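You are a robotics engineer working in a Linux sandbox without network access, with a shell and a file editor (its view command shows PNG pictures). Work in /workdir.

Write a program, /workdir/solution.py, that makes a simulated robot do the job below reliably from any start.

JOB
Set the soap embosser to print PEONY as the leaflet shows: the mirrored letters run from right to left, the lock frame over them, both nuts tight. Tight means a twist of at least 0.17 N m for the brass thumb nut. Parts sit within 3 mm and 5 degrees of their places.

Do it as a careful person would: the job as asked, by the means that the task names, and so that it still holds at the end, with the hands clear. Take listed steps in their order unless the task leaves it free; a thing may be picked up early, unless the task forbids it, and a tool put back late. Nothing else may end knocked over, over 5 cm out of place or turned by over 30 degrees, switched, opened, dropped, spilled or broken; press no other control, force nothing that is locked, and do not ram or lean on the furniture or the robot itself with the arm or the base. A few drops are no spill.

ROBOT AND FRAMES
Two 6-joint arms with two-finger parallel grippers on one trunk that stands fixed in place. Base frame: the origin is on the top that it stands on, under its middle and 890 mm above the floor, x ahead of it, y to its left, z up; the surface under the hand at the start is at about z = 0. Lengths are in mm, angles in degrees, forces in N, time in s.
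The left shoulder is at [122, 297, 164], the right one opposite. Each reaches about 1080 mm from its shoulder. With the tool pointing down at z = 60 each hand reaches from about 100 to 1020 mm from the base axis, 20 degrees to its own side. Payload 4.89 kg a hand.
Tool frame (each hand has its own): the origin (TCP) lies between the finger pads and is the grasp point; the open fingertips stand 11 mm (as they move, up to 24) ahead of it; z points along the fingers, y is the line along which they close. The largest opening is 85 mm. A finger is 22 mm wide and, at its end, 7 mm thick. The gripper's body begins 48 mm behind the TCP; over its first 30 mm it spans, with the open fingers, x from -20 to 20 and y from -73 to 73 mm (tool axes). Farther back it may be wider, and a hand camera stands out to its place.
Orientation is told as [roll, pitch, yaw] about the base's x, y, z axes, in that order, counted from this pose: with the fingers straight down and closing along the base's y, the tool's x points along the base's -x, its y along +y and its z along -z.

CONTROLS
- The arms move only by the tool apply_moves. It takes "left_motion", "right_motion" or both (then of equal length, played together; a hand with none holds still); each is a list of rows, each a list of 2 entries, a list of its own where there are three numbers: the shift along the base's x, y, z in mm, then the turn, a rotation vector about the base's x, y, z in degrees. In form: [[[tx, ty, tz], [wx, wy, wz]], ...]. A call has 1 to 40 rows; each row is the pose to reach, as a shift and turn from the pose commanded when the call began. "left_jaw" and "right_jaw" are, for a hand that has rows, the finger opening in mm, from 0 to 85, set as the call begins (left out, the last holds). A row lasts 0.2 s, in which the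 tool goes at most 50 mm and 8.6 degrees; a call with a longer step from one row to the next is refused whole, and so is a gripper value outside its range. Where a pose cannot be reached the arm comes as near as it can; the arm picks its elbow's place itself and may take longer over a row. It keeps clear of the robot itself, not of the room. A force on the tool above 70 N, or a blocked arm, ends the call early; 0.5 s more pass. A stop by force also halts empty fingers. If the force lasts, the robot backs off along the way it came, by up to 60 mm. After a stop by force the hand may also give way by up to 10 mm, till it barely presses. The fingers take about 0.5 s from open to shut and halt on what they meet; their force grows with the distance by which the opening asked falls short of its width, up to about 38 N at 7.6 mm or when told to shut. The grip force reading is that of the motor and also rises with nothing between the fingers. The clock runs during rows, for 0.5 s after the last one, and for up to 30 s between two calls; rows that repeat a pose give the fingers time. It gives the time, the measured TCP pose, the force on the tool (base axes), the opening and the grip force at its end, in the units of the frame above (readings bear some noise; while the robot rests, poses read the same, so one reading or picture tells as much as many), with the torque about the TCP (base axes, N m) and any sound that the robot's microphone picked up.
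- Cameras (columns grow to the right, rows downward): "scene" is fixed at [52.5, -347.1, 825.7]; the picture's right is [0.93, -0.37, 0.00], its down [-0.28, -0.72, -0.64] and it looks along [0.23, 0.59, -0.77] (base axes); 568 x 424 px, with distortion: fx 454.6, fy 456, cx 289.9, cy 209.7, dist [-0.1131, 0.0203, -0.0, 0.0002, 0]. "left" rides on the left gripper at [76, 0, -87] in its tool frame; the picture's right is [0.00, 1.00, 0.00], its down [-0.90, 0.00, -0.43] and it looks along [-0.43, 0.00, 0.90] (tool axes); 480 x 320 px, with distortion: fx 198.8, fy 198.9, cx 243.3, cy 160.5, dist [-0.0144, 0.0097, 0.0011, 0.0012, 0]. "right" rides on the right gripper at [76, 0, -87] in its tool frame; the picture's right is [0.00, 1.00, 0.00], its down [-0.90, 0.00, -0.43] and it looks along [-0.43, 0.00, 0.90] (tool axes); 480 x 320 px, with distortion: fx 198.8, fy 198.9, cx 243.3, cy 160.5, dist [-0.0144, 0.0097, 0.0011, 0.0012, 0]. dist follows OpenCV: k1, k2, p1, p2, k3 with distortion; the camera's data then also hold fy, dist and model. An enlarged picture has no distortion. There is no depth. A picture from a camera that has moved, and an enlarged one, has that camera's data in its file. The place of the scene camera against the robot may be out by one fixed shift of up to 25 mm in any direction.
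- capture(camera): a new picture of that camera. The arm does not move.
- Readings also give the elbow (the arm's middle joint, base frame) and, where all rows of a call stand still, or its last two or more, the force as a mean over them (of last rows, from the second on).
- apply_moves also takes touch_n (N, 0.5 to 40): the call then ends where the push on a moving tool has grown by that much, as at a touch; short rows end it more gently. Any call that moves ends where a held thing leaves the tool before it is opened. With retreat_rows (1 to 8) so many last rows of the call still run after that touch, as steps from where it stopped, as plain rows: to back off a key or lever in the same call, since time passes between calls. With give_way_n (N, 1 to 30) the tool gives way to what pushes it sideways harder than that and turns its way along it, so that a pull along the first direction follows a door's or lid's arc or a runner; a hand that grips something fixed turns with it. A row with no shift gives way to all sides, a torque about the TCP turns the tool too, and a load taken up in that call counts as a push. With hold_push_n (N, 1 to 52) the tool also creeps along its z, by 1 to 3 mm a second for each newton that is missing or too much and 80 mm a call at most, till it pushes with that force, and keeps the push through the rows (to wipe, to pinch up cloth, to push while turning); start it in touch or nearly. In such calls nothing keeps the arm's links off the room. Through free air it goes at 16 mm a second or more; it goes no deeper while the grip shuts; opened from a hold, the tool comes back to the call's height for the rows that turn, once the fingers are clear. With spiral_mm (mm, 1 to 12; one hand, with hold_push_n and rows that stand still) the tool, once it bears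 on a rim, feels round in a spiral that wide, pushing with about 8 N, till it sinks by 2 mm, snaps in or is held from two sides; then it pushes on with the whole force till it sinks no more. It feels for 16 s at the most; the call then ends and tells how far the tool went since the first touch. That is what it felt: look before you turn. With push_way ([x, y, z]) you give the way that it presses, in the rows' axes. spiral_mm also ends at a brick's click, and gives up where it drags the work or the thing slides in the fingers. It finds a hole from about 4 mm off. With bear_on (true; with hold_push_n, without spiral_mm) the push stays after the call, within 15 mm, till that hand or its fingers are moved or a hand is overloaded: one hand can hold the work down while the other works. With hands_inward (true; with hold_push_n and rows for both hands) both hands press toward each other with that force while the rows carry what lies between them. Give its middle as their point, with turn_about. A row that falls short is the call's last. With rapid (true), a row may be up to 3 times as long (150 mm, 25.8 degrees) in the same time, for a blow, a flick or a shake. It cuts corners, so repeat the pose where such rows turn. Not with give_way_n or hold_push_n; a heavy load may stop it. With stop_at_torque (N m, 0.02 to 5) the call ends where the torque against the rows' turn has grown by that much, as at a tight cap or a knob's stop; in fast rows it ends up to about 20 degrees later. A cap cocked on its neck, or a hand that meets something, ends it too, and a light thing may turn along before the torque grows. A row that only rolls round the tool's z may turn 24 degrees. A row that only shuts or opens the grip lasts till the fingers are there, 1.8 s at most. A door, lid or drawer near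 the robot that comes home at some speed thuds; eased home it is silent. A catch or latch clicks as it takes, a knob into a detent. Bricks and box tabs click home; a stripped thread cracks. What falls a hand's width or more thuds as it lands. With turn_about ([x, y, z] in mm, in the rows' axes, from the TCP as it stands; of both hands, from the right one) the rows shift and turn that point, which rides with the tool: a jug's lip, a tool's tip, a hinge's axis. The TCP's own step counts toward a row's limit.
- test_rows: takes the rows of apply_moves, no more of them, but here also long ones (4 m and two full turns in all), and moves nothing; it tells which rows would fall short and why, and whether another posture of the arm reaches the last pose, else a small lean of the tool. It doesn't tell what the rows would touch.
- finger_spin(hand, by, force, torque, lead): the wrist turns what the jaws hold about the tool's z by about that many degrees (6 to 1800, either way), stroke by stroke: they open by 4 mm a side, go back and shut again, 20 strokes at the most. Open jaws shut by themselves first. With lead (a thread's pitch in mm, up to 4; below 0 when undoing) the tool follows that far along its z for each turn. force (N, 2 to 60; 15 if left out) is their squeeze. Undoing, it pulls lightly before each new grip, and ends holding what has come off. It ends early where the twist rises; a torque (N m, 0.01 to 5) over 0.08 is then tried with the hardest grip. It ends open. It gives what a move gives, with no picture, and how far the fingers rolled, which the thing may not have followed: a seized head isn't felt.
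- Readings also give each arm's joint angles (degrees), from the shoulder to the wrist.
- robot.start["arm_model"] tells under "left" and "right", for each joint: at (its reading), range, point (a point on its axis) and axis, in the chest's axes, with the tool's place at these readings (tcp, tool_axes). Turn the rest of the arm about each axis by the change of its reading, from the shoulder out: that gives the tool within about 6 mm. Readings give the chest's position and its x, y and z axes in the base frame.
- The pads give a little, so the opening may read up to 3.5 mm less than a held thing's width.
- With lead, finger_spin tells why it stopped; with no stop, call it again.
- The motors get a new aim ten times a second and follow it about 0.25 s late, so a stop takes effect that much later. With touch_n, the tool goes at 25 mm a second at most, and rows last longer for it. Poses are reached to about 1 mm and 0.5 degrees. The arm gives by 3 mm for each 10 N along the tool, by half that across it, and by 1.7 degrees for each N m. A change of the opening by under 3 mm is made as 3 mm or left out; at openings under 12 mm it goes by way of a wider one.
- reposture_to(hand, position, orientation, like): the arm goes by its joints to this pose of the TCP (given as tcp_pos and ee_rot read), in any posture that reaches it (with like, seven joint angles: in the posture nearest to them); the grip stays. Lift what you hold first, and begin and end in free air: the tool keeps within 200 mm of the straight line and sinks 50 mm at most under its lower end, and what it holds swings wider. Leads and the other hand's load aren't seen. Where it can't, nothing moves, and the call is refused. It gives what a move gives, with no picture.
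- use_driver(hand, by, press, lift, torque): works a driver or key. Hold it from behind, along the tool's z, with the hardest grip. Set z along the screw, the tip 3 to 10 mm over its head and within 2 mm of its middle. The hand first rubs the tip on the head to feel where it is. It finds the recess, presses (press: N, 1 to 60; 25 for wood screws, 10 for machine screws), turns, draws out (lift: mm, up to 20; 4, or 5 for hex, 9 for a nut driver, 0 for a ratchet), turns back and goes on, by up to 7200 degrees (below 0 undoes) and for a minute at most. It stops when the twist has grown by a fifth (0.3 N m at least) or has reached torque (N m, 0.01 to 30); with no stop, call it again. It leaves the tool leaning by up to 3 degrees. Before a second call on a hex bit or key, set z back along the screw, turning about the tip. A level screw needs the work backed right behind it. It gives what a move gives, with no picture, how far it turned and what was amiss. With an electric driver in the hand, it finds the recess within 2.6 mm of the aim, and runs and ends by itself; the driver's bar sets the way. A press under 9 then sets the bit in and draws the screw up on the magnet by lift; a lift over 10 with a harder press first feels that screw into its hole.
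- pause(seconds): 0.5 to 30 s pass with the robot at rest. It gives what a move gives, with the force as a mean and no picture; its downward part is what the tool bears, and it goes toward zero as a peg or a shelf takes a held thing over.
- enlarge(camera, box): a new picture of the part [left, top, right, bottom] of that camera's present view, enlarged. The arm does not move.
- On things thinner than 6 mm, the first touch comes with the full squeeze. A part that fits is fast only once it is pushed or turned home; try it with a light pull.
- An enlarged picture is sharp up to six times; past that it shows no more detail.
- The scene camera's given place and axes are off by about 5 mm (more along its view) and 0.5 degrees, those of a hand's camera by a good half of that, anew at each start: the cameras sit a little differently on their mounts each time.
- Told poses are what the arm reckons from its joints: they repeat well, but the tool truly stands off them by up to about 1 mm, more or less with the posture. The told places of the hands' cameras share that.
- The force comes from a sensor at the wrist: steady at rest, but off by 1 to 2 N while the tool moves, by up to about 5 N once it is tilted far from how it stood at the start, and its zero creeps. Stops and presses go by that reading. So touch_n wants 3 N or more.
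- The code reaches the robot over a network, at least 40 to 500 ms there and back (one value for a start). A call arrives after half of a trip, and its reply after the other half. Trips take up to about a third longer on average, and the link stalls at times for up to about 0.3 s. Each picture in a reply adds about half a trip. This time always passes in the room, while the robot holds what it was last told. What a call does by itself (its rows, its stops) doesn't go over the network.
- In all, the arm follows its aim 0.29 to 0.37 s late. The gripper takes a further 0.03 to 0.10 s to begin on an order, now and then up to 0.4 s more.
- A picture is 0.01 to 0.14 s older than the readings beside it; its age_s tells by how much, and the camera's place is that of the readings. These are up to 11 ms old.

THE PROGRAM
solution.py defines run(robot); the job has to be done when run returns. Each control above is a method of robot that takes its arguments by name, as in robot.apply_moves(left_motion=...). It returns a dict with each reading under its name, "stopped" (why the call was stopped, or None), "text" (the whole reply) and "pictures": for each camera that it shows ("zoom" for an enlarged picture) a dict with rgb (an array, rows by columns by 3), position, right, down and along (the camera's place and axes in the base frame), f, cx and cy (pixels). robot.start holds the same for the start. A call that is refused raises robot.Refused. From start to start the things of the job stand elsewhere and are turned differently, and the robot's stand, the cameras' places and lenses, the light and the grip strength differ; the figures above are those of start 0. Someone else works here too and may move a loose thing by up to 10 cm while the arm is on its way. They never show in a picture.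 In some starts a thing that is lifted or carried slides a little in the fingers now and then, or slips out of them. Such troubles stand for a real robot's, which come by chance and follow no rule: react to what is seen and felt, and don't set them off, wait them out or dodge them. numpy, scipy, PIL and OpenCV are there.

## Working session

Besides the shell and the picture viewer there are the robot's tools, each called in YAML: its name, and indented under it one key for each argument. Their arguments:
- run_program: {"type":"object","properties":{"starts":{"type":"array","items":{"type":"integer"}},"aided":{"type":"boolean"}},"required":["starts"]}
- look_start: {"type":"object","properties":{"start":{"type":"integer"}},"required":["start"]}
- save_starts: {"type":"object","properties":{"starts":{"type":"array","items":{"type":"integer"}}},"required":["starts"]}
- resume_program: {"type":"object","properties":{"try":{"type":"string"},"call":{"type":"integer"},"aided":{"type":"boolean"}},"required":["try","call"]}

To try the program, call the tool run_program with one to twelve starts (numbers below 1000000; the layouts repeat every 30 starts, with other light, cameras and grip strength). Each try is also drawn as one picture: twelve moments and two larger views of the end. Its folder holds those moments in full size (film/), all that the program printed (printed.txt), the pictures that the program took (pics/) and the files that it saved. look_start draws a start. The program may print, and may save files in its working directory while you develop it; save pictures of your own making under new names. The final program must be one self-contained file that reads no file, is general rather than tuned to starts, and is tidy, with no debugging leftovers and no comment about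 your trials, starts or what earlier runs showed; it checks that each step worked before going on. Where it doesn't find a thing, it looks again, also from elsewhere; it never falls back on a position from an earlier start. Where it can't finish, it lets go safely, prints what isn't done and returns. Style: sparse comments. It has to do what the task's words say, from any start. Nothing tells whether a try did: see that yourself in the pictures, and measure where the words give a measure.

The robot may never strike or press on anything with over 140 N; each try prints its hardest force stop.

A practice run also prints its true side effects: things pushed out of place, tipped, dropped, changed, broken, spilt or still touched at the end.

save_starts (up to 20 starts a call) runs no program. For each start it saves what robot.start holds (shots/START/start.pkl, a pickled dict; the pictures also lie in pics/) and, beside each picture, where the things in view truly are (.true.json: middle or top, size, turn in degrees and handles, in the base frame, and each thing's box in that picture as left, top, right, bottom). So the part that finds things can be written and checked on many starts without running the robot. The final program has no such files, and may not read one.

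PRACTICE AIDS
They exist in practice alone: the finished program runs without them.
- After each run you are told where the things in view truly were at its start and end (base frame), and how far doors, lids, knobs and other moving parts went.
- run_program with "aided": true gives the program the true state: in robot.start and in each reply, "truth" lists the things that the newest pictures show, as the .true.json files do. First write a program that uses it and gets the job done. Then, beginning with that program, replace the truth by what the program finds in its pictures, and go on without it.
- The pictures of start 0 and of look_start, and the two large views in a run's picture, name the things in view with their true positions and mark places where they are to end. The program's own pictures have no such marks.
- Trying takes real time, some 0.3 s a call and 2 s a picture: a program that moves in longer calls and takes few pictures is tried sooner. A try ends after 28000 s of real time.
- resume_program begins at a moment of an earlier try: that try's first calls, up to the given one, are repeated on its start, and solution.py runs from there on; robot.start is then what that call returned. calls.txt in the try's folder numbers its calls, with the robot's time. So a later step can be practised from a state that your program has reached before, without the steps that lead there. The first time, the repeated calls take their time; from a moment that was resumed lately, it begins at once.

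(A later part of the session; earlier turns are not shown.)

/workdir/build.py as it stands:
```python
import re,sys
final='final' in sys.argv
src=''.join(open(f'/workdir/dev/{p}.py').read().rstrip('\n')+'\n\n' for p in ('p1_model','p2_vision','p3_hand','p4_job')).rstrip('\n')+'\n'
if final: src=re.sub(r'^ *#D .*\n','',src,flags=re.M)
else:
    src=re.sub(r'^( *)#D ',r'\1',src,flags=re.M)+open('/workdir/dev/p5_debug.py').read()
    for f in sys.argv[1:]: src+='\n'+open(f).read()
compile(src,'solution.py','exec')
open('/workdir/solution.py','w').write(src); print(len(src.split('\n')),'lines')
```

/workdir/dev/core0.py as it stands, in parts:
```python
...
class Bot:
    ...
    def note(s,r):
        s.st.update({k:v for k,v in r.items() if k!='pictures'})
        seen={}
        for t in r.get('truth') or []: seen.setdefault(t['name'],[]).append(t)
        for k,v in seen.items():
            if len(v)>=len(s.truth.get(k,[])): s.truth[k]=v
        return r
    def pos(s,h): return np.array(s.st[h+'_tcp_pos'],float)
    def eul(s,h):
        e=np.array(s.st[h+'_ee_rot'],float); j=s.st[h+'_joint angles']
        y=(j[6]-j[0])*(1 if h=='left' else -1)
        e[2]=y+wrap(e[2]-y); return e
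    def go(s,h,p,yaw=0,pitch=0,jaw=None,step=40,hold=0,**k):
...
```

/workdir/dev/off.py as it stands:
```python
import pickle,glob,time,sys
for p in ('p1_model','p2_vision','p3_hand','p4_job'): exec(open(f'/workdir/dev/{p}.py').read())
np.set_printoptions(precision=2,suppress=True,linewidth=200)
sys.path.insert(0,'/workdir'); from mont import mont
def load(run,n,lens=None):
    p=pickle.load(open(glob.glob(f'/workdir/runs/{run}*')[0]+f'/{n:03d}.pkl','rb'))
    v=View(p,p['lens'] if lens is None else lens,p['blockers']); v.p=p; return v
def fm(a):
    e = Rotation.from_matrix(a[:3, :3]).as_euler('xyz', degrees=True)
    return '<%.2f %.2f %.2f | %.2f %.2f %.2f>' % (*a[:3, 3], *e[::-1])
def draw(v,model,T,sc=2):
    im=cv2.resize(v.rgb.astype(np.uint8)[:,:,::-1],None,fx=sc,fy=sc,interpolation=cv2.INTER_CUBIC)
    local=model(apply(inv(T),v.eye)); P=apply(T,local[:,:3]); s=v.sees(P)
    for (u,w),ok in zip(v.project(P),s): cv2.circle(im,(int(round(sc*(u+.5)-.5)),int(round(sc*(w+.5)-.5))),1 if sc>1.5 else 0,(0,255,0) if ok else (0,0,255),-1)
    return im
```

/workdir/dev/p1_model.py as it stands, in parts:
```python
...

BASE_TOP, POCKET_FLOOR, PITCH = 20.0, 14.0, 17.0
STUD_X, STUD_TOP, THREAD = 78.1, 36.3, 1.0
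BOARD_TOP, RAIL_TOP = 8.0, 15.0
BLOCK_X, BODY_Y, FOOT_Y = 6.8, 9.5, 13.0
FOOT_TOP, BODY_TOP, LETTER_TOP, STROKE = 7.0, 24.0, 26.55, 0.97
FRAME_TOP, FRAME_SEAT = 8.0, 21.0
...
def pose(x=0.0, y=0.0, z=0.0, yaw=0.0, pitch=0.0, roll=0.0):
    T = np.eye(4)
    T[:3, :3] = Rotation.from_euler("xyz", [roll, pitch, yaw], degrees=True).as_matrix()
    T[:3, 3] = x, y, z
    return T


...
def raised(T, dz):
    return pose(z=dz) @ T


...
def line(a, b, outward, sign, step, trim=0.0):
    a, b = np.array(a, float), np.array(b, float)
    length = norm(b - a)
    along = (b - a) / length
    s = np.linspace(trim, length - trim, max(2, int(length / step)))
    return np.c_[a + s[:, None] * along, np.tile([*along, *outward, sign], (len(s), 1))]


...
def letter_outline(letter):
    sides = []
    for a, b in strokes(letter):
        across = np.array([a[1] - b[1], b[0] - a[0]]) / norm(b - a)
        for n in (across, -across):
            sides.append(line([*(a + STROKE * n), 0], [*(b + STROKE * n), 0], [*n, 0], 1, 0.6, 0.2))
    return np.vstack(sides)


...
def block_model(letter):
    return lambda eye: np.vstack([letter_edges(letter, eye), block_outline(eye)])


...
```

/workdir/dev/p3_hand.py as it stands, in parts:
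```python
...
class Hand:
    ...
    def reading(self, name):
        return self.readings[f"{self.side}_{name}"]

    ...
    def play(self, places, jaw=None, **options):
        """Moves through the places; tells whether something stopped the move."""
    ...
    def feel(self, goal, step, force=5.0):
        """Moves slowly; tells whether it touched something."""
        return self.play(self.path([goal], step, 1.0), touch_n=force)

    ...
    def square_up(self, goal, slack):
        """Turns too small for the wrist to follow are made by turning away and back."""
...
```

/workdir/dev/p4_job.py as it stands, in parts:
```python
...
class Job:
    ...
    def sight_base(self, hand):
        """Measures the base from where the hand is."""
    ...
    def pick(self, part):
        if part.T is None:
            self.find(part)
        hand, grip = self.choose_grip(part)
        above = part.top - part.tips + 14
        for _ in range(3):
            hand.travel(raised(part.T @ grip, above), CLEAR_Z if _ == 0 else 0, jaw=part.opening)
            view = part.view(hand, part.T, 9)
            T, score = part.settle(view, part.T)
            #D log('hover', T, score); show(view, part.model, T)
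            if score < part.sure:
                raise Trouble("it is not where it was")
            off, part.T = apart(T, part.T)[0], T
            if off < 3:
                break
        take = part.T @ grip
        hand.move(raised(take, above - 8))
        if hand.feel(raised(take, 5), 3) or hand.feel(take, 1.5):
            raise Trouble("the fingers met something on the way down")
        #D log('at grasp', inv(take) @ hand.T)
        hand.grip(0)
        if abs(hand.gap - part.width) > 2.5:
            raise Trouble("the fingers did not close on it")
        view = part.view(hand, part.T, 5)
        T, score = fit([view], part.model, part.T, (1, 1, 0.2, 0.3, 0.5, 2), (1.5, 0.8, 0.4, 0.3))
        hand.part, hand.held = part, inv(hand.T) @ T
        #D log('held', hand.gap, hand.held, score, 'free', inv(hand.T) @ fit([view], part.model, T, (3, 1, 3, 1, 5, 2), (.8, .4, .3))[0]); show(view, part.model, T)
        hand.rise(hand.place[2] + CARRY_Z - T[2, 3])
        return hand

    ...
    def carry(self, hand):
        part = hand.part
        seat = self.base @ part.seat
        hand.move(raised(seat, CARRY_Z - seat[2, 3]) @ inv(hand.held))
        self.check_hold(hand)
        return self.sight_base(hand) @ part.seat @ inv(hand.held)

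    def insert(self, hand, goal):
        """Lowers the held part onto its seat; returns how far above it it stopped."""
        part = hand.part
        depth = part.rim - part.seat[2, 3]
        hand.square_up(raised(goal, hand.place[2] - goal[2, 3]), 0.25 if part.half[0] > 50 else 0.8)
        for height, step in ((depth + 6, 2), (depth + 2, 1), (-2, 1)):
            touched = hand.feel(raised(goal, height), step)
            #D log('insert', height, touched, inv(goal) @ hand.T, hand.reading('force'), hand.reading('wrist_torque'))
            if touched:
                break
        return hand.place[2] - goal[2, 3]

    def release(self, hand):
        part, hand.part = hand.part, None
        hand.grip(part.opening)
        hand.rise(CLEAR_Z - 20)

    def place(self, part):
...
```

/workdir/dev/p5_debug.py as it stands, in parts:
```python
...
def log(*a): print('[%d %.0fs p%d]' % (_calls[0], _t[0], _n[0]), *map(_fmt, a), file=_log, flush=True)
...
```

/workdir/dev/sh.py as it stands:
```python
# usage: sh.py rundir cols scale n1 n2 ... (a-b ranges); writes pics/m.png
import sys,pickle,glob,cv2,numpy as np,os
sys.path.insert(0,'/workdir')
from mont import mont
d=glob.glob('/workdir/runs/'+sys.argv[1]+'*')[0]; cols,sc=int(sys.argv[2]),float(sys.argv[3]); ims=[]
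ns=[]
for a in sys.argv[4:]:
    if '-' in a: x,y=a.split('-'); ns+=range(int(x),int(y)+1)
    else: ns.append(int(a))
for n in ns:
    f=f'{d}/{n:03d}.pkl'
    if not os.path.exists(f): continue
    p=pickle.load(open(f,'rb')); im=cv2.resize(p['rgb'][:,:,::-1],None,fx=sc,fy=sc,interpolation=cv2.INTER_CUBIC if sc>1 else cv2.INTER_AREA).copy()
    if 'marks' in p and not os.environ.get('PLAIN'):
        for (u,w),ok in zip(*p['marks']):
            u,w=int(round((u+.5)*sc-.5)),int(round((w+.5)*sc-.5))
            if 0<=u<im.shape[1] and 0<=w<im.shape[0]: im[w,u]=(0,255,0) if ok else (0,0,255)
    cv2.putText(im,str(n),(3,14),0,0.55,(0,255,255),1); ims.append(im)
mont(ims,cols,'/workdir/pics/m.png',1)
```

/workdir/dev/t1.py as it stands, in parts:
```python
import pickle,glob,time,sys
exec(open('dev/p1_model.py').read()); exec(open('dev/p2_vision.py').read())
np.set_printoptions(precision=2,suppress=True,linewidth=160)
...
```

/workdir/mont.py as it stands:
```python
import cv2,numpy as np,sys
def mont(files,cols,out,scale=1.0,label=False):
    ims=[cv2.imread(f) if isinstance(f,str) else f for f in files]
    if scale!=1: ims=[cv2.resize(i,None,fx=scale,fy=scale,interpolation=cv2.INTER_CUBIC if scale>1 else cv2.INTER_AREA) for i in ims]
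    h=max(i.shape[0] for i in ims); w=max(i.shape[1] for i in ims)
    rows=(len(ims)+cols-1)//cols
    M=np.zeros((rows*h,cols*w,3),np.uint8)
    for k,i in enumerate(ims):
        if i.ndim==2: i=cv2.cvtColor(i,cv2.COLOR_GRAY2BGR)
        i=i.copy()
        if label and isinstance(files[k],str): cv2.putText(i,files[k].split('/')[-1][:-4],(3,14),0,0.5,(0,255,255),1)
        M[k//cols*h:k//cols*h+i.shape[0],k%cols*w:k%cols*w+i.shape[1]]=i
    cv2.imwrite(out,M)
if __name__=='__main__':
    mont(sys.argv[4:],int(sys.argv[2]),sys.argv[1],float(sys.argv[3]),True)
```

resume_program:
  try: "013_start3"
  call: 68

```text
start 3: the program ran to its end; ended at 157 s after 2 calls; force stops 0; side effects: st e is still touched; picture: runs/014_start3/film.png
truly, at the start (base frame, mm): embosser base middle [268.0, -15.0, 18.0], turned -33.0 degrees; letter p block middle [364.0, 125.0, 21.0], turned -64.0 degrees; letter e block middle [302.0, 272.0, 21.0], turned 156.0 degrees; letter o block middle [265.0, 123.0, 21.0], turned -92.0 degrees; letter n block middle [345.0, 267.0, 21.0], turned -87.0 degrees; letter y block middle [305.0, 125.0, 21.0], turned 176.0 degrees; lock frame middle [351.0, -356.0, 19.0], turned -91.0 degrees; brass thumb nut middle [295.0, -294.0, 16.0], turned -149.0 degrees; brass thumb nut middle [294.0, -365.0, 16.0], turned -140.0 degrees; soap embosser leaflet middle [585.0, 68.0, 133.0], turned -87.0 degrees; soap loaf middle [579.0, -261.0, 49.0], turned 14.0 degrees; soap loaf middle [608.0, -354.0, 49.0], turned 14.0 degrees; letter t block middle [345.0, 219.0, 21.0], turned -94.0 degrees; letter board middle [305.0, 195.0, 4.0], turned -90.0 degrees; lock frame board middle [311.0, -355.0, 8.0], turned -91.0 degrees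; letter m block middle [265.0, 267.0, 21.0], turned -87.0 degrees
truly, at the end (base frame, mm): embosser base middle [268.0, -15.0, 18.0], turned -33.0 degrees; letter p block middle [297.0, -34.0, 27.0], turned -33.0 degrees; letter n block middle [345.0, 267.0, 21.0], turned -87.0 degrees; lock frame middle [351.0, -356.0, 19.0], turned -91.0 degrees; brass thumb nut middle [295.0, -294.0, 16.0], turned -149.0 degrees; brass thumb nut middle [294.0, -365.0, 16.0], turned -140.0 degrees; letter l block middle [265.0, 171.0, 21.0], turned -88.0 degrees; letter board middle [305.0, 195.0, 4.0], turned -90.0 degrees; letter t block middle [345.0, 219.0, 21.0], turned -94.0 degrees; letter m block middle [265.0, 267.0, 21.0], turned -87.0 degrees; soap embosser leaflet middle [585.0, 68.0, 133.0], turned -87.0 degrees; lock frame board middle [311.0, -355.0, 8.0], turned -91.0 degrees; soap loaf middle [579.0, -261.0, 49.0], turned 14.0 degrees
[280.3 -22.3  54.1] [ -0.5  -0.7 -33. ]
t: 155.9
left_tcp_pos: [279.7, -22.6, 49.2]
left_ee_rot: [-0.2, 0.1, -32.5]
left_force: [-0.2, -1.2, 0.9]
left_mean force: [0.43, -0.19, 7.64]
left_wrist_torque: [0.08, -0.04, -0.01]
left_finger_gap: 18.8
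left_gripper_force: 32.4
left_joint angles: [47.8, 14.4, 0.0, 122.1, 136.5, 89.8, 15.3]
left_elbow: [126.0, 336.9, 576.0]
right_tcp_pos: [330.8, -249.7, 639.4]
right_ee_rot: [-0.1, 0.1, 0.1]
right_force: [-0.4, 0.2, -0.9]
right_mean force: [-0.26, 0.22, -0.74]
right_wrist_torque: [-0.03, -0.06, -0.01]
right_finger_gap: 85.2
right_gripper_force: 0.1
right_joint angles: [7.5, -8.7, 0.0, 49.3, 40.5, 90.1, 7.3]
right_elbow: [-4.9, -421.1, 584.0]
left joints allow a turn about the tool's z of: [190.0, -160.0]
the left tool went since the first touch: [-0.5, -0.3, -4.6]
chest position: [0.0, -0.1, 164.2]
chest axes: [[1.0, 0.0, 0.0], [0.0, 1.0, 0.0], [0.0, 0.0, 1.0]]
stopped in row 3 (left ha
moved [-0.33981063 -0.57838459 -4.9       ] stopped in row 3 (left hand): it sank and bears again, or is held from two sides; the commanded pose is now the measured one
[-0.8, -0.7, -0.4] [-0.33981063 -0.57838459 -4.9       ]
```

```bash
cd /workdir; python - <<'EOF'
p='dev/p1_model.py'; s=open(p).read()
s=s.replace("BASE_TOP, POCKET_FLOOR, PITCH = 20.0, 14.0, 17.0","BASE_TOP, POCKET_FLOOR, PITCH = 19.0, 14.0, 17.0").replace("78.1, 36.3, 1.0","78.1, 35.3, 1.0")
open(p,'w').write(s)
p='dev/p4_job.py'; s=open(p).read()
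s=s.replace("part.T, (1, 1, 0.2, 0.3, 0.5, 2), (1.5, 0.8, 0.4, 0.3))","part.T, (1, 1, 0.05, 0.3, 0.01, 2), (1.5, 0.8, 0.4, 0.3))")
s=s.replace("return self.sight_base(hand) @ part.seat @ inv(hand.held)","return self.sight_base(hand) @ part.seat")
a=s.index("    def insert(self"); b=s.index("    def release(self")
s=s[:a]+'''    def insert(self, hand, seat):
        """Lowers the held part onto its seat; returns how far above it it stopped."""
        part = hand.part
        depth = part.rim - part.seat[2, 3]
        goal = seat @ inv(hand.held)
        hand.square_up(raised(goal, hand.place[2] - goal[2, 3]), 0.25 if part.half[0] > 50 else 0.8)
        for height, step in ((depth + 7, 2), (depth + 4, 1), (depth + 1.5, 1), (-2, 1)):
            miss = seat[:3, 3] - (hand.T @ hand.held)[:3, 3]
            touched = hand.feel(pose(*miss + [0, 0, height]) @ hand.T, step)
            #D log('insert', height, touched, inv(seat) @ hand.T @ hand.held, hand.reading('force'))
            if touched:
                break
        if (hand.T @ hand.held)[2, 3] - seat[2, 3] > 2 and not isinstance(part, Nut):
            hand.play([hand.place] * 3, hold_push_n=8, spiral_mm=2.5)
            #D log('spiral', inv(seat) @ hand.T @ hand.held, hand.reading('force'))
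        return (hand.T @ hand.held)[2, 3] - seat[2, 3]

'''+s[b:]
open(p,'w').write(s)
EOF
python build.py
```

```text
977 lines
```

run_program:
  starts: [3]

```text
start 3: the program ran to its end; ended at 156 s after 72 calls; force stops 0; side effects: st e is still touched; picture: runs/015_start3/film.png
truly, at the start (base frame, mm): embosser base middle [268.0, -15.0, 18.0], turned -33.0 degrees; letter p block middle [364.0, 125.0, 21.0], turned -64.0 degrees; letter e block middle [302.0, 272.0, 21.0], turned 156.0 degrees; letter o block middle [265.0, 123.0, 21.0], turned -92.0 degrees; letter n block middle [345.0, 267.0, 21.0], turned -87.0 degrees; letter y block middle [305.0, 125.0, 21.0], turned 176.0 degrees; lock frame middle [351.0, -356.0, 19.0], turned -91.0 degrees; brass thumb nut middle [295.0, -294.0, 16.0], turned -149.0 degrees; brass thumb nut middle [294.0, -365.0, 16.0], turned -140.0 degrees; soap embosser leaflet middle [585.0, 68.0, 133.0], turned -87.0 degrees; soap loaf middle [579.0, -261.0, 49.0], turned 14.0 degrees; soap loaf middle [608.0, -354.0, 49.0], turned 14.0 degrees; letter t block middle [345.0, 219.0, 21.0], turned -94.0 degrees; letter board middle [305.0, 195.0, 4.0], turned -90.0 degrees; lock frame board middle [311.0, -355.0, 8.0], turned -91.0 degrees; letter m block middle [265.0, 267.0, 21.0], turned -87.0 degrees
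truly, at the end (base frame, mm): embosser base middle [268.0, -15.0, 18.0], turned -33.0 degrees; letter p block middle [296.0, -34.0, 27.0], turned -34.0 degrees; letter e block middle [282.0, -24.0, 27.0], turned -33.0 degrees; letter o block middle [265.0, 123.0, 21.0], turned -92.0 degrees; letter n block middle [345.0, 267.0, 21.0], turned -87.0 degrees; letter y block middle [305.0, 125.0, 21.0], turned 176.0 degrees; lock frame middle [351.0, -356.0, 19.0], turned -91.0 degrees; brass thumb nut middle [295.0, -294.0, 16.0], turned -149.0 degrees; brass thumb nut middle [294.0, -365.0, 16.0], turned -140.0 degrees; letter l block middle [265.0, 171.0, 21.0], turned -88.0 degrees; letter board middle [305.0, 195.0, 4.0], turned -90.0 degrees; letter t block middle [345.0, 219.0, 21.0], turned -94.0 degrees; letter m block middle [265.0, 267.0, 21.0], turned -87.0 degrees; soap embosser leaflet middle [585.0, 68.0, 133.0], turned -87.0 degrees; lock frame board middle [311.0, -355.0, 8.0], turned -91.0 degrees; soap loaf middle [579.0, -261.0, 49.0], turned 14.0 degrees
E: it did not go in
Not done: it did not go in
```

```bash
cd /workdir; cat runs/015_start3/log.txt
```

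```text
[5 14s p2] base 0.72 <272.00 -14.00 0.00 | -33.00 0.00 0.00> <268.08 -12.32 -6.25 | -32.92 -0.00 -0.00>
[15 34s p7] calibrated right [-4.02  0.25 -6.77  0.12  0.31  0.15  0.27 -0.02 -0.55] <269.06 -14.36 -0.00 | -33.05 -0.00 -0.01> 0.77
[28 68s p12] calibrated left [-0.55 -2.36  6.6  -0.07 -0.1   0.01 -0.05 -0.07 -0.22] <268.39 -15.29 0.00 | -33.39 0.02 -0.02> 0.76
[31 72s p14] find letter P <364.06 124.82 8.00 | -66.00 0.00 0.00> <364.08 124.79 7.95 | -64.52 0.00 0.00> 0.98
[31 72s p14] grip left 0.00 <362.79 127.50 42.65 | -64.52 0.00 0.00> <294.30 -32.34 48.69 | -33.39 0.02 -0.02>
[33 80s p15] hover <364.43 125.25 8.12 | -64.54 0.00 0.00> 0.96
[36 85s p15] at grasp <-0.14 -0.19 -0.42 | -0.06 0.30 -0.30>
[38 87s p16] held 18.80 <3.23 0.43 -34.36 | -0.30 -0.30 0.23> 0.93 free <2.87 0.42 -34.08 | 0.22 0.52 0.25>
[41 90s p17] check_hold 18.80 <3.26 0.18 -33.67 | 0.22 -1.31 0.29> 0.67
[42 90s p18] sight_base <268.30 -15.28 -0.24 | -33.28 0.02 -0.02> 0.77
[43 94s p18] insert 12.00 False <0.70 0.03 11.79 | -0.02 -0.12 -0.05> [-0.3, -0.4, 0.0]
[44 96s p18] insert 9.00 False <-0.52 -0.29 9.58 | -0.02 -0.12 -0.05> [-0.6, 0.2, -0.2]
[45 98s p18] insert 6.50 False <-0.35 0.96 6.39 | -0.02 -0.12 0.05> [-0.3, -0.1, 0.2]
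[46 99s p18] insert -2 True <-0.35 0.18 4.78 | -0.02 -0.12 -0.05> [-0.1, 0.0, 0.5]
[47 107s p18] STOPPED apply_moves stopped in row 3 (left hand): it sank and bears again, or is held from two sides; the commanded pose is now the measured one <293.60 -32.10 48.40 | -34.00 0.80 -0.20> 18.80
[47 107s p18] spiral <-0.87 0.09 0.25 | -1.02 0.48 0.05> [-1.1, -0.3, 0.6]
[50 110s p19] placed <0.15 -0.30 -0.02 | -0.53 -0.07 0.08> 0.89
[54 114s p21] find letter E <302.38 271.78 8.00 | 156.00 0.00 0.00> <302.50 271.57 8.03 | 155.45 0.00 0.00> 0.85
[54 114s p21] grip left 0.80 <305.23 270.32 42.73 | 155.45 0.00 0.00> <280.00 -22.96 48.70 | -33.28 0.00 0.00>
[56 124s p22] hover <303.85 271.40 8.20 | 155.45 0.00 0.00> 0.98
[59 129s p22] at grasp <-0.27 -1.16 0.60 | 0.45 -0.10 -0.10>
[61 131s p23] held 18.80 <3.47 1.25 -35.50 | -0.54 -0.00 -0.30> 0.62 free <2.76 1.20 -34.40 | -0.57 0.07 -0.32>
[64 141s p24] check_hold 18.80 <-1.59 1.34 -29.66 | 0.23 -0.79 0.84> 0.49
[65 141s p25] sight_base <268.08 -15.14 -0.26 | -33.28 -0.00 0.00> 0.82
[66 144s p25] insert 12.00 False <0.58 -0.40 12.05 | -0.16 0.20 -0.40> [-0.3, -0.3, 0.3]
[67 146s p25] insert 9.00 False <-1.03 0.22 9.65 | -0.16 0.20 -0.40> [-0.1, 0.1, 2.1]
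[68 148s p25] insert 6.50 True <-1.03 0.22 9.65 | -0.16 0.20 -0.40> [0.2, -0.2, 1.0]
[69 156s p25] STOPPED apply_moves stopped in row 3 (left hand): it sank and bears again, or is held from two sides; the commanded pose is now the measured one <277.90 -20.80 54.30 | -33.20 -0.10 -0.80> 18.80
[69 156s p25] spiral <-2.15 1.42 5.05 | -0.46 -0.11 -1.09> [-0.3, -0.9, 0.4]
[69 156s p25] TROUBLE it did not go in
[70 156s p26] end, cpu 8.31
```

```bash
cd /workdir; python dev/sh.py 015 3 1.25 22-24; cat dev/e3.py | head -40; cat dev/core0.py > solution.py; cat >> solution.py <<'EOF'

def run(robot):
    b=Bot(robot); h='left'; out=open('log.txt','w'); np.set_printoptions(precision=2,suppress=True)
    def P(*a): print(*a,file=out,flush=True)
    b.go('right',b.pos('right')*[1,1,0]+[0,0,340]); b.go('right',[400,-286,400]); b.go('right',[330,-250,640])
    b.go(h,b.pos(h)*[1,1,0]+[0,0,330]); b.go(h,[300,200,300])
    def rel(d,n,**k):
        return b.note(robot.apply_moves(left_motion=[[(np.array(d)*min(i,n)/n).tolist(),[0,0,0]] for i in range(1,n+1+k.pop('hold',0))],**k))
    def series(name,steps,**k):
        b.go(h,[290,-20,150],-33); p0=b.pos(h); c=np.zeros(3); P(name,p0)
        for d,n in steps:
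            rel(d,n,**k); c+=d; P('  cmd',c,'err',b.pos(h)-p0-c,b.eul(h),b.st['left_joint angles'])
    down=[([0,0,-20],10)]+[([0,0,-3],3)]*8
    series('down',down); series('down touch',down,touch_n=5); series('down hold',down,hold=3)
    series('down 1.5',[([0,0,-20],10)]+[([0,0,-3],2)]*8)
    series('lateral',[([0,0,-20],10)]+[([x,y,-3],2) for x,y in ((0,0),(.4,0),(.4,0),(0,0),(-.4,0),(-.4,0),(0,0),(0,.4),(0,.4),(0,0),(0,-.4),(0,-.4),(0,0))],touch_n=5)
    series('flat',[([0,0,-20],10)]+[([x,y,0],1) for x,y in [(.4,0)]*6+[(-.4,0)]*6+[(0,.4)]*6+[(0,-.4)]*6])
EOF
```

```text
def run(robot):
    b=Bot(robot); L='left'; out=open('log.txt','w')
    def P(*a): print(*a,file=out,flush=True)
    b.go(L,b.pos(L)*[1,1,0]+[0,0,330]); b.go(L,[380,250,200],0,0); b.go('right',[400,-560,330])
    def test(h,p,yaw):
        d=np.array(p)-b.pos(h); rows=[[[0,0,0],[0,0,yaw/2]],[[0,0,0],[0,0,yaw]],[[d[0],d[1],d[2]+60],[0,0,yaw]],[d.tolist(),[0,0,yaw]]]
        return robot.test_rows(**{h+'_motion':rows})
    P(test(L,[350,300,41],0)); P(test(L,[250,420,41],0)['text']); P(test(L,[250,420,41],90)['text']);P(test(L,[250,420,41],-135)['text'])
    yaws=(-135,-90,-45,0,45,90,135,175)
    for y in (250,320,370,420,470):
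        P(y,' '.join(str(x)+':'+''.join('.' if 'short' in test(L,[x,y,41],w)['text'] and 'would fall short' in test(L,[x,y,41],w)['text'] else 'X' for w in yaws) for x in (210,245,265,290)))
    b.go(L,[400,560,330]); b.go('right',[380,-200,200])
    for y in (-320,-380,-430):
        P('R',y,' '.join(str(x)+':'+''.join('.' if 'would fall short' in test('right',[x,y,34],w)['text'] else 'X' for w in yaws) for x in (210,245,265,290)))
    for y in (320,420,470):
        P('R',y,' '.join(str(x)+':'+''.join('.' if 'would fall short' in test('right',[x,y,41],w)['text'] else 'X' for w in yaws) for x in (245,290,345)))
    P(test('right',[250,470,41],0)['text'])
    b.go('right',[400,-560,330]); b.go(L,[380,250,200]);  b.go(L,[330,20,80])
    for ax in range(3):
        s=''
        for d in [.15]*8+[-.15]*8:
            v=[0,0,0]; v[ax]=d; r=b.note(robot.apply_moves(left_motion=[[v,[0,0,0]]]*2)); s+=' %s%s'%(np.round(b.pos(L)-[330,20,80],1).tolist(),'' if abs(b.eul(L)).max()<.15 else b.eul(L).round(1).tolist())
        P(ax,s)
    for k in range(4):
        r=b.note(robot.apply_moves(left_motion=[[[.3*(k>0),0,10],[0,0,0]],[[.3*(k>0),0,10],[0,0,0]],[[.3*(k>0),0,5],[0,0,0]],[[.3*(k>0),0,0],[0,0,0]],[[.3*(k>0),0,0],[0,0,0]]])); P('hop',b.pos(L),b.eul(L))
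    for k in range(3):
        b.note(robot.pause(seconds=1)); P('pause',b.pos(L),b.eul(L))
```

View /workdir/pics/m.png

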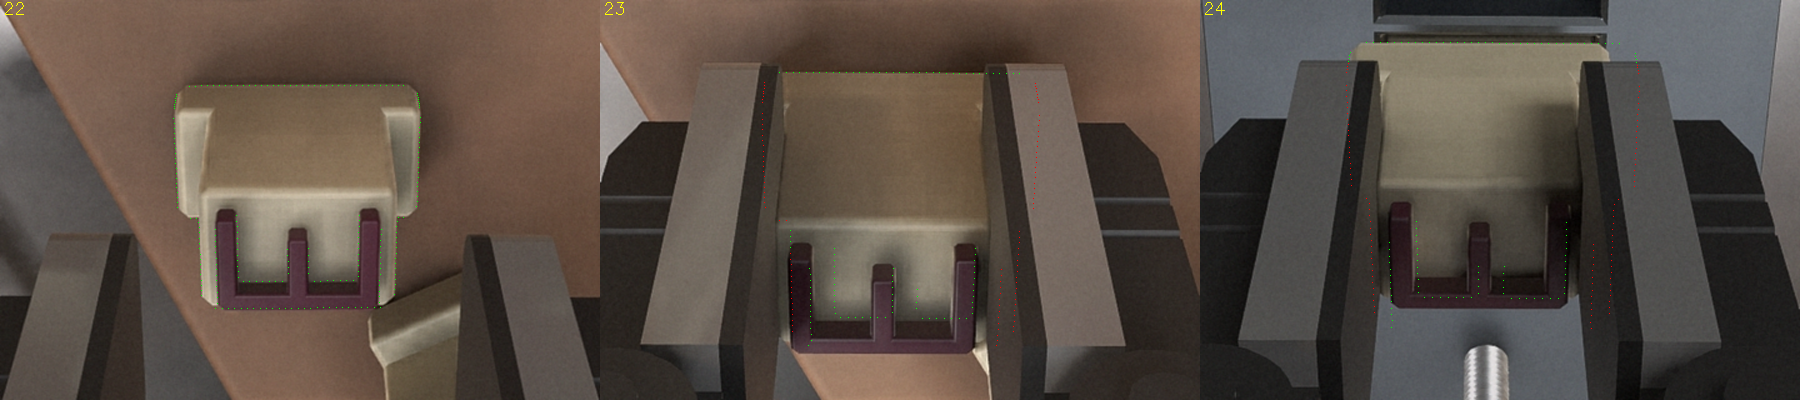

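run_program:
  starts: [3]

```text
start 3: the program ran to its end; ended at 119 s after 86 calls; force stops 0; side effects: none; picture: runs/016_start3/film.png
truly, at the start (base frame, mm): embosser base middle [268.0, -15.0, 18.0], turned -33.0 degrees; letter p block middle [364.0, 125.0, 21.0], turned -64.0 degrees; letter e block middle [302.0, 272.0, 21.0], turned 156.0 degrees; letter o block middle [265.0, 123.0, 21.0], turned -92.0 degrees; letter n block middle [345.0, 267.0, 21.0], turned -87.0 degrees; letter y block middle [305.0, 125.0, 21.0], turned 176.0 degrees; lock frame middle [351.0, -356.0, 19.0], turned -91.0 degrees; brass thumb nut middle [295.0, -294.0, 16.0], turned -149.0 degrees; brass thumb nut middle [294.0, -365.0, 16.0], turned -140.0 degrees; soap embosser leaflet middle [585.0, 68.0, 133.0], turned -87.0 degrees; soap loaf middle [579.0, -261.0, 49.0], turned 14.0 degrees; soap loaf middle [608.0, -354.0, 49.0], turned 14.0 degrees; letter t block middle [345.0, 219.0, 21.0], turned -94.0 degrees; letter board middle [305.0, 195.0, 4.0], turned -90.0 degrees; lock frame board middle [311.0, -355.0, 8.0], turned -91.0 degrees; letter m block middle [265.0, 267.0, 21.0], turned -87.0 degrees
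truly, at the end (base frame, mm): embosser base middle [268.0, -15.0, 18.0], turned -33.0 degrees; letter e block middle [302.0, 272.0, 21.0], turned 156.0 degrees; letter o block middle [265.0, 123.0, 21.0], turned -92.0 degrees; letter n block middle [345.0, 267.0, 21.0], turned -87.0 degrees; lock frame middle [351.0, -356.0, 19.0], turned -91.0 degrees; brass thumb nut middle [295.0, -294.0, 16.0], turned -149.0 degrees; brass thumb nut middle [294.0, -365.0, 16.0], turned -140.0 degrees; letter l block middle [265.0, 171.0, 21.0], turned -88.0 degrees; letter board middle [305.0, 195.0, 4.0], turned -90.0 degrees; letter t block middle [345.0, 219.0, 21.0], turned -94.0 degrees; soap embosser leaflet middle [585.0, 68.0, 133.0], turned -87.0 degrees; letter m block middle [265.0, 267.0, 21.0], turned -87.0 degrees; lock frame board middle [311.0, -355.0, 8.0], turned -91.0 degrees; soap loaf middle [579.0, -261.0, 49.0], turned 14.0 degrees
```

```bash
cd /workdir; cut -c1-150 runs/016_start3/log.txt
```

```text
down [289.5 -20.3 150.4]
  cmd [  0.   0. -20.] err [ 0.8  0.  -0.4] [  0.2   0.3 -32.9] [46.8, 6.9, 0.0, 116.1, 122.7, 90.1, 13.9]
  cmd [  0.   0. -23.] err [ 0.8  0.  -0.5] [  0.1   0.2 -32.9] [46.8, 7.2, 0.0, 116.3, 123.2, 90.1, 13.9]
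  cmd [  0.   0. -26.] err [ 0.7 -0.1  0.3] [  0.1   0.2 -32.9] [46.8, 7.3, 0.0, 116.5, 123.6, 90.1, 13.9]
  cmd [  0.   0. -29.] err [1.  0.  0.1] [  0.1   0.2 -32.9] [46.8, 7.6, 0.0, 116.7, 124.1, 90.1, 13.9]
  cmd [  0.   0. -32.] err [ 0.9 -0.1  0. ] [  0.1   0.2 -32.9] [46.8, 7.9, 0.0, 117.0, 124.6, 90.1, 13.9]
  cmd [  0.   0. -35.] err [ 1.  -0.3 -0.1] [  0.1   0.2 -32.9] [46.8, 8.2, 0.0, 117.2, 125.1, 90.1, 13.9]
  cmd [  0.   0. -38.] err [ 1.1 -0.2 -0.3] [  0.1   0.2 -32.9] [46.8, 8.5, 0.0, 117.4, 125.6, 90.1, 13.9]
  cmd [  0.   0. -41.] err [ 1.  -0.3 -0.5] [  0.2   0.3 -32.9] [46.8, 8.8, 0.0, 117.7, 126.1, 90.1, 13.9]
  cmd [  0.   0. -44.] err [ 1.2 -0.4  0.4] [  0.1   0.2 -32.9] [46.8, 8.9, 0.0, 117.8, 126.5, 90.1, 13.9]
down touch [289.4 -19.8 149.9]
  cmd [  0.   0. -20.] err [-0.1 -0.3  0.1] [  0.1  -0.1 -32.9] [46.8, 6.7, 0.0, 116.4, 123.2, 90.1, 13.9]
  cmd [  0.   0. -23.] err [-0.2 -0.4 -0.2] [  0.1   0.  -32.9] [46.8, 7.0, 0.0, 116.7, 123.7, 90.1, 13.9]
  cmd [  0.   0. -26.] err [ 0.1 -0.4 -0.6] [  0.1   0.  -32.9] [46.9, 7.3, 0.0, 116.9, 124.2, 90.1, 13.9]
  cmd [  0.   0. -29.] err [ 0.2 -0.6 -0.6] [  0.1  -0.1 -32.9] [46.9, 7.5, 0.0, 117.2, 124.7, 90.1, 13.9]
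  cmd [  0.   0. -32.] err [ 0.  -0.7  0. ] [  0.1  -0.1 -32.9] [46.9, 7.7, 0.0, 117.3, 125.1, 90.1, 13.9]
  cmd [  0.   0. -35.] err [ 0.  -0.6  0.1] [  0.1  -0.1 -32.9] [46.9, 8.0, 0.0, 117.6, 125.6, 90.1, 13.9]
  cmd [  0.   0. -38.] err [ 0.  -0.6 -0.1] [  0.1   0.  -32.9] [46.9, 8.3, 0.0, 117.8, 126.1, 90.1, 13.9]
  cmd [  0.   0. -41.] err [ 0.2 -0.6 -0.7] [  0.1   0.  -32.9] [46.9, 8.6, 0.0, 118.0, 126.7, 90.1, 13.9]
  cmd [  0.   0. -44.] err [ 0.1 -0.6 -0.8] [  0.1   0.  -32.9] [46.9, 8.9, 0.0, 118.3, 127.2, 90.1, 13.9]
down hold [290.2 -19.7 150.3]
  cmd [  0.   0. -20.] err [-0.7  0.   0.1] [  0.1  -0.1 -32.9] [46.8, 6.6, 0.0, 116.4, 123.1, 90.1, 13.9]
  cmd [  0.   0. -23.] err [-0.4  0.1 -0.1] [  0.1  -0.1 -32.9] [46.8, 6.9, 0.0, 116.7, 123.6, 90.1, 13.9]
  cmd [  0.   0. -26.] err [-0.5 -0.1  0.8] [  0.1  -0.1 -32.9] [46.8, 7.1, 0.0, 116.8, 124.0, 90.1, 13.9]
  cmd [  0.   0. -29.] err [-0.3  0.   0.4] [  0.1  -0.1 -32.9] [46.8, 7.3, 0.0, 117.1, 124.5, 90.1, 13.9]
  cmd [  0.   0. -32.] err [-0.2  0.1  0.2] [  0.1  -0.1 -32.9] [46.8, 7.6, 0.0, 117.3, 125.0, 90.1, 13.9]
  cmd [  0.   0. -35.] err [-0.3 -0.2  0.2] [  0.1  -0.1 -32.9] [46.8, 7.9, 0.0, 117.5, 125.5, 90.1, 13.9]
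  cmd [  0.   0. -38.] err [-0.1 -0.3  0.1] [  0.1  -0.1 -32.9] [46.8, 8.2, 0.0, 117.8, 126.0, 90.1, 13.9]
  cmd [  0.   0. -41.] err [-0.4 -0.3 -0.1] [  0.1  -0.1 -32.9] [46.8, 8.5, 0.0, 118.0, 126.6, 90.1, 13.9]
  cmd [  0.   0. -44.] err [-0.3 -0.2  0.9] [  0.1  -0.1 -32.9] [46.8, 8.7, 0.0, 118.2, 126.9, 90.1, 13.9]
down 1.5 [289.8 -19.9 150.1]
  cmd [  0.   0. -20.] err [ 0.3  0.  -0.9] [ -0.2   0.2 -33.4] [46.6, 6.8, 0.0, 116.4, 123.1, 89.8, 13.2]
  cmd [  0.   0. -23.] err [ 0.4  0.  -0.9] [ -0.2   0.2 -33.4] [46.6, 7.0, 0.0, 116.7, 123.6, 89.8, 13.2]
  cmd [  0.   0. -26.] err [ 0.2  0.3 -1.4] [ -0.2   0.2 -33.4] [46.6, 7.3, 0.0, 116.9, 124.1, 89.8, 13.2]
  cmd [  0.   0. -29.] err [ 0.2  0.1 -1. ] [ -0.2   0.2 -33.4] [46.6, 7.5, 0.0, 117.2, 124.6, 89.8, 13.2]
  cmd [  0.   0. -32.] err [ 0.4  0.  -1.3] [ -0.2   0.1 -33.4] [46.6, 7.8, 0.0, 117.4, 125.1, 89.8, 13.2]
  cmd [  0.   0. -35.] err [ 0.2  0.  -0.4] [ -0.2   0.2 -33.4] [46.6, 8.0, 0.0, 117.5, 125.4, 89.8, 13.2]
  cmd [  0.   0. -38.] err [ 0.4  0.  -0.4] [ -0.2   0.2 -33.4] [46.6, 8.3, 0.0, 117.8, 125.9, 89.8, 13.2]
  cmd [  0.   0. -41.] err [ 0.2  0.1 -0.8] [ -0.2   0.2 -33.4] [46.6, 8.6, 0.0, 118.0, 126.5, 89.8, 13.2]
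  cmd [  0.   0. -44.] err [ 0.2  0.1 -1. ] [ -0.2   0.2 -33.4] [46.6, 8.9, 0.0, 118.2, 127.0, 89.8, 13.2]
lateral [289.9 -19.7 150.4]
  cmd [  0.   0. -20.] err [ 0.2 -0.3 -0.1] [ -0.2   0.1 -32.8] [46.6, 6.6, 0.0, 116.4, 123.0, 89.8, 13.8]
  cmd [  0.   0. -23.] err [ 0.1 -0.2 -0.1] [ -0.2   0.1 -32.8] [46.6, 6.9, 0.0, 116.6, 123.5, 89.8, 13.8]
  cmd [  0.4   0.  -26. ] err [-0.3 -0.2 -0.5] [ -0.2   0.1 -32.8] [46.6, 7.2, 0.0, 116.9, 124.0, 89.8, 13.8]
  cmd [  0.8   0.  -29. ] err [ 0.3 -0.3 -0.6] [ -0.2   0.1 -32.8] [46.5, 7.5, 0.0, 117.0, 124.5, 89.8, 13.7]
  cmd [  0.8   0.  -32. ] err [ 0.6 -0.4 -0.5] [ -0.2   0.1 -32.8] [46.5, 7.8, 0.0, 117.3, 125.0, 89.8, 13.7]
  cmd [  0.4   0.  -35. ] err [-0.2 -0.3 -0.5] [ -0.2   0.1 -32.9] [46.6, 8.0, 0.0, 117.6, 125.5, 89.8, 13.8]
  cmd [  0.   0. -38.] err [-0.1 -0.3  0.3] [ -0.2   0.1 -32.8] [46.6, 8.2, 0.0, 117.7, 125.9, 89.8, 13.8]
  cmd [  0.   0. -41.] err [ 0.1 -0.3  0. ] [ -0.2   0.1 -32.8] [46.6, 8.5, 0.0, 118.0, 126.4, 89.8, 13.8]
  cmd [  0.    0.4 -44. ] err [ 0.3  0.3 -0.4] [ -0.2   0.1 -32.8] [46.5, 8.7, 0.0, 118.3, 127.0, 89.7, 13.7]
  cmd [  0.    0.8 -47. ] err [ 0.3 -0.2 -0.4] [ -0.2   0.1 -32.8] [46.5, 9.0, 0.0, 118.5, 127.5, 89.8, 13.7]
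  cmd [  0.    0.8 -50. ] err [ 0.7 -0.2 -0.7] [ -0.2   0.1 -32.8] [46.5, 9.3, 0.0, 118.7, 128.0, 89.8, 13.7]
  cmd [  0.    0.4 -53. ] err [ 0.6  0.2 -0.6] [ -0.2   0.1 -32.8] [46.5, 9.6, 0.0, 119.0, 128.5, 89.8, 13.7]
  cmd [  0.   0. -56.] err [ 0.6 -0.6  0.2] [ -0.2   0.1 -32.9] [46.6, 9.9, 0.0, 119.0, 128.8, 89.8, 13.8]
  cmd [  0.   0. -59.] err [ 0.5 -0.5  0.1] [ -0.2   0.1 -32.8] [46.6, 10.2, 0.0, 119.2, 129.3, 89.8, 13.8]
flat [289.8 -19.7 150. ]
  cmd [  0.   0. -20.] err [ 0.1 -0.3 -0.8] [  0.   -0.3 -32.9] [46.8, 6.7, 0.0, 116.7, 123.7, 90.1, 13.9]
  cmd [  0.4   0.  -20. ] err [-0.3 -0.3 -0.6] [  0.   -0.4 -32.9] [46.8, 6.6, 0.0, 116.7, 123.7, 90.1, 13.9]
  cmd [  0.8   0.  -20. ] err [-0.7 -0.3 -0.6] [  0.   -0.3 -32.9] [46.8, 6.6, 0.0, 116.7, 123.7, 90.1, 13.9]
  cmd [  1.2   0.  -20. ] err [-0.1 -0.4 -0.6] [  0.   -0.3 -32.8] [46.7, 6.7, 0.0, 116.6, 123.7, 90.1, 13.9]
  cmd [  1.6   0.  -20. ] err [-0.6 -0.4 -0.6] [  0.   -0.3 -32.9] [46.7, 6.7, 0.0, 116.6, 123.7, 90.1, 13.9]
  cmd [  2.   0. -20.] err [ 0.3  0.4 -0.8] [  0.   -0.3 -32.8] [46.5, 6.7, 0.0, 116.6, 123.7, 90.1, 13.7]
  cmd [  2.4   0.  -20. ] err [-0.1  0.4 -0.8] [  0.   -0.3 -32.9] [46.5, 6.7, 0.0, 116.6, 123.7, 90.1, 13.7]
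  cmd [  2.   0. -20.] err [ 0.3  0.4 -0.8] [  0.   -0.3 -32.8] [46.5, 6.7, 0.0, 116.6, 123.7, 90.1, 13.7]
  cmd [  1.6   0.  -20. ] err [ 0.7  0.4 -0.8] [  0.   -0.4 -32.9] [46.5, 6.7, 0.0, 116.6, 123.7, 90.1, 13.7]
  cmd [  1.2   0.  -20. ] err [-0.   0.6 -0.6] [  0.   -0.4 -32.9] [46.6, 6.6, 0.0, 116.7, 123.7, 90.1, 13.8]
  cmd [  0.8   0.  -20. ] err [ 0.5  0.6 -0.6] [  0.   -0.3 -32.9] [46.6, 6.6, 0.0, 116.7, 123.7, 90.1, 13.8]
  cmd [  0.4   0.  -20. ] err [-0.4 -0.5 -0.8] [  0.   -0.4 -32.9] [46.8, 6.6, 0.0, 116.7, 123.7, 90.1, 13.9]
  cmd [  0.   0. -20.] err [ 0.1 -0.5 -0.7] [  0.   -0.4 -32.9] [46.8, 6.6, 0.0, 116.7, 123.7, 90.1, 13.9]
  cmd [  0.    0.4 -20. ] err [ 0.5  0.2 -0.7] [  0.   -0.4 -32.8] [46.7, 6.5, 0.0, 116.8, 123.7, 90.1, 13.8]
  cmd [  0.    0.8 -20. ] err [ 0.5 -0.2 -0.8] [  0.   -0.3 -32.9] [46.7, 6.5, 0.0, 116.8, 123.7, 90.1, 13.8]
  cmd [  0.    1.2 -20. ] err [ 0.5 -0.6 -0.8] [  0.   -0.4 -32.9] [46.7, 6.5, 0.0, 116.8, 123.7, 90.1, 13.8]
  cmd [  0.    1.6 -20. ] err [ 0.5 -0.1 -0.5] [  0.   -0.4 -32.8] [46.6, 6.4, 0.0, 116.9, 123.7, 90.1, 13.7]
  cmd [  0.   2. -20.] err [ 0.4 -0.5 -0.6] [  0.   -0.3 -32.9] [46.6, 6.4, 0.0, 116.9, 123.7, 90.1, 13.7]
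  cmd [  0.    2.4 -20. ] err [-0.3  0.5 -0.8] [  0.   -0.4 -32.8] [46.6, 6.2, 0.0, 117.2, 123.8, 90.1, 13.7]
  cmd [  0.   2. -20.] err [-0.3  0.9 -0.8] [  0.   -0.3 -32.9] [46.6, 6.3, 0.0, 117.2, 123.8, 90.1, 13.7]
  cmd [  0.    1.6 -20. ] err [-0.6  0.1 -0.9] [  0.   -0.3 -32.9] [46.7, 6.4, 0.0, 117.0, 123.7, 90.1, 13.8]
  cmd [  0.    1.2 -20. ] err [-0.5  0.5 -0.9] [  0.   -0.4 -32.8] [46.7, 6.4, 0.0, 117.0, 123.7, 90.1, 13.8]
  cmd [  0.    0.8 -20. ] err [ 0.1 -0.2 -1.1] [  0.   -0.3 -32.9] [46.7, 6.6, 0.0, 116.8, 123.7, 90.1, 13.8]
  cmd [  0.    0.4 -20. ] err [ 0.2  0.2 -1. ] [  0.   -0.4 -32.9] [46.7, 6.5, 0.0, 116.8, 123.7, 90.1, 13.8]
  cmd [  0.   0. -20.] err [ 0.2  0.6 -1. ] [  0.   -0.4 -32.9] [46.7, 6.5, 0.0, 116.8, 123.7, 90.1, 13.8]
```

```bash
cd /workdir; python - <<'EOF'
p='dev/p1_model.py'; s=open(p).read()
s=s.replace('''        across = np.array([a[1] - b[1], b[0] - a[0]]) / norm(b - a)
        for n in (across, -across):
            sides.append(line([*(a + STROKE * n), 0], [*(b + STROKE * n), 0], [*n, 0], 1, 0.6, 0.2))
''','''        along = (b - a) / norm(b - a)
        across = np.array([-along[1], along[0]])
        for n in (across, -across):
            sides.append(line([*(a + STROKE * n), 0], [*(b + STROKE * n), 0], [*n, 0], 1, 0.6, 0.2))
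        for end, n in ((a - CAP * along, -along), (b + CAP * along, along)):
            sides.append(line([*(end - 0.4 * across), 0], [*(end + 0.4 * across), 0], [*n, 0], 1, 0.25))
''').replace("LETTER_TOP, STROKE = 7.0, 24.0, 26.55, 0.97","LETTER_TOP, STROKE, CAP = 7.0, 24.0, 26.55, 0.97, 0.97")
open(p,'w').write(s)
EOF
cat > dev/t3.py <<'EOF'
exec(open('/workdir/dev/off.py').read())
ims=[]
for run,n,c in (('015',15,'P'),('015',22,'E'),('015',16,'P'),('013',23,'E')):
    v=load(run,n); T,s=fit([v],block_model(c),v.p['fit'],(2,2,2,.01,.01,2),(1,.5,.3)); print(fm(T),s); ims.append(draw(v,block_model(c),T,3)[150:900,300:1140])
mont(ims,2,'pics/m.png',1)
EOF
python dev/t3.py
```

```text
<364.42 125.25 8.17 | -64.61 0.00 0.00> 0.9425204811309146
<303.95 271.37 8.40 | 155.46 0.00 0.00> 0.9358650399920184
<364.12 126.05 9.25 | -64.77 0.00 0.03> 0.8905399283326713
<303.93 271.34 9.71 | 155.52 0.94 0.02> 0.9361641135573344
```

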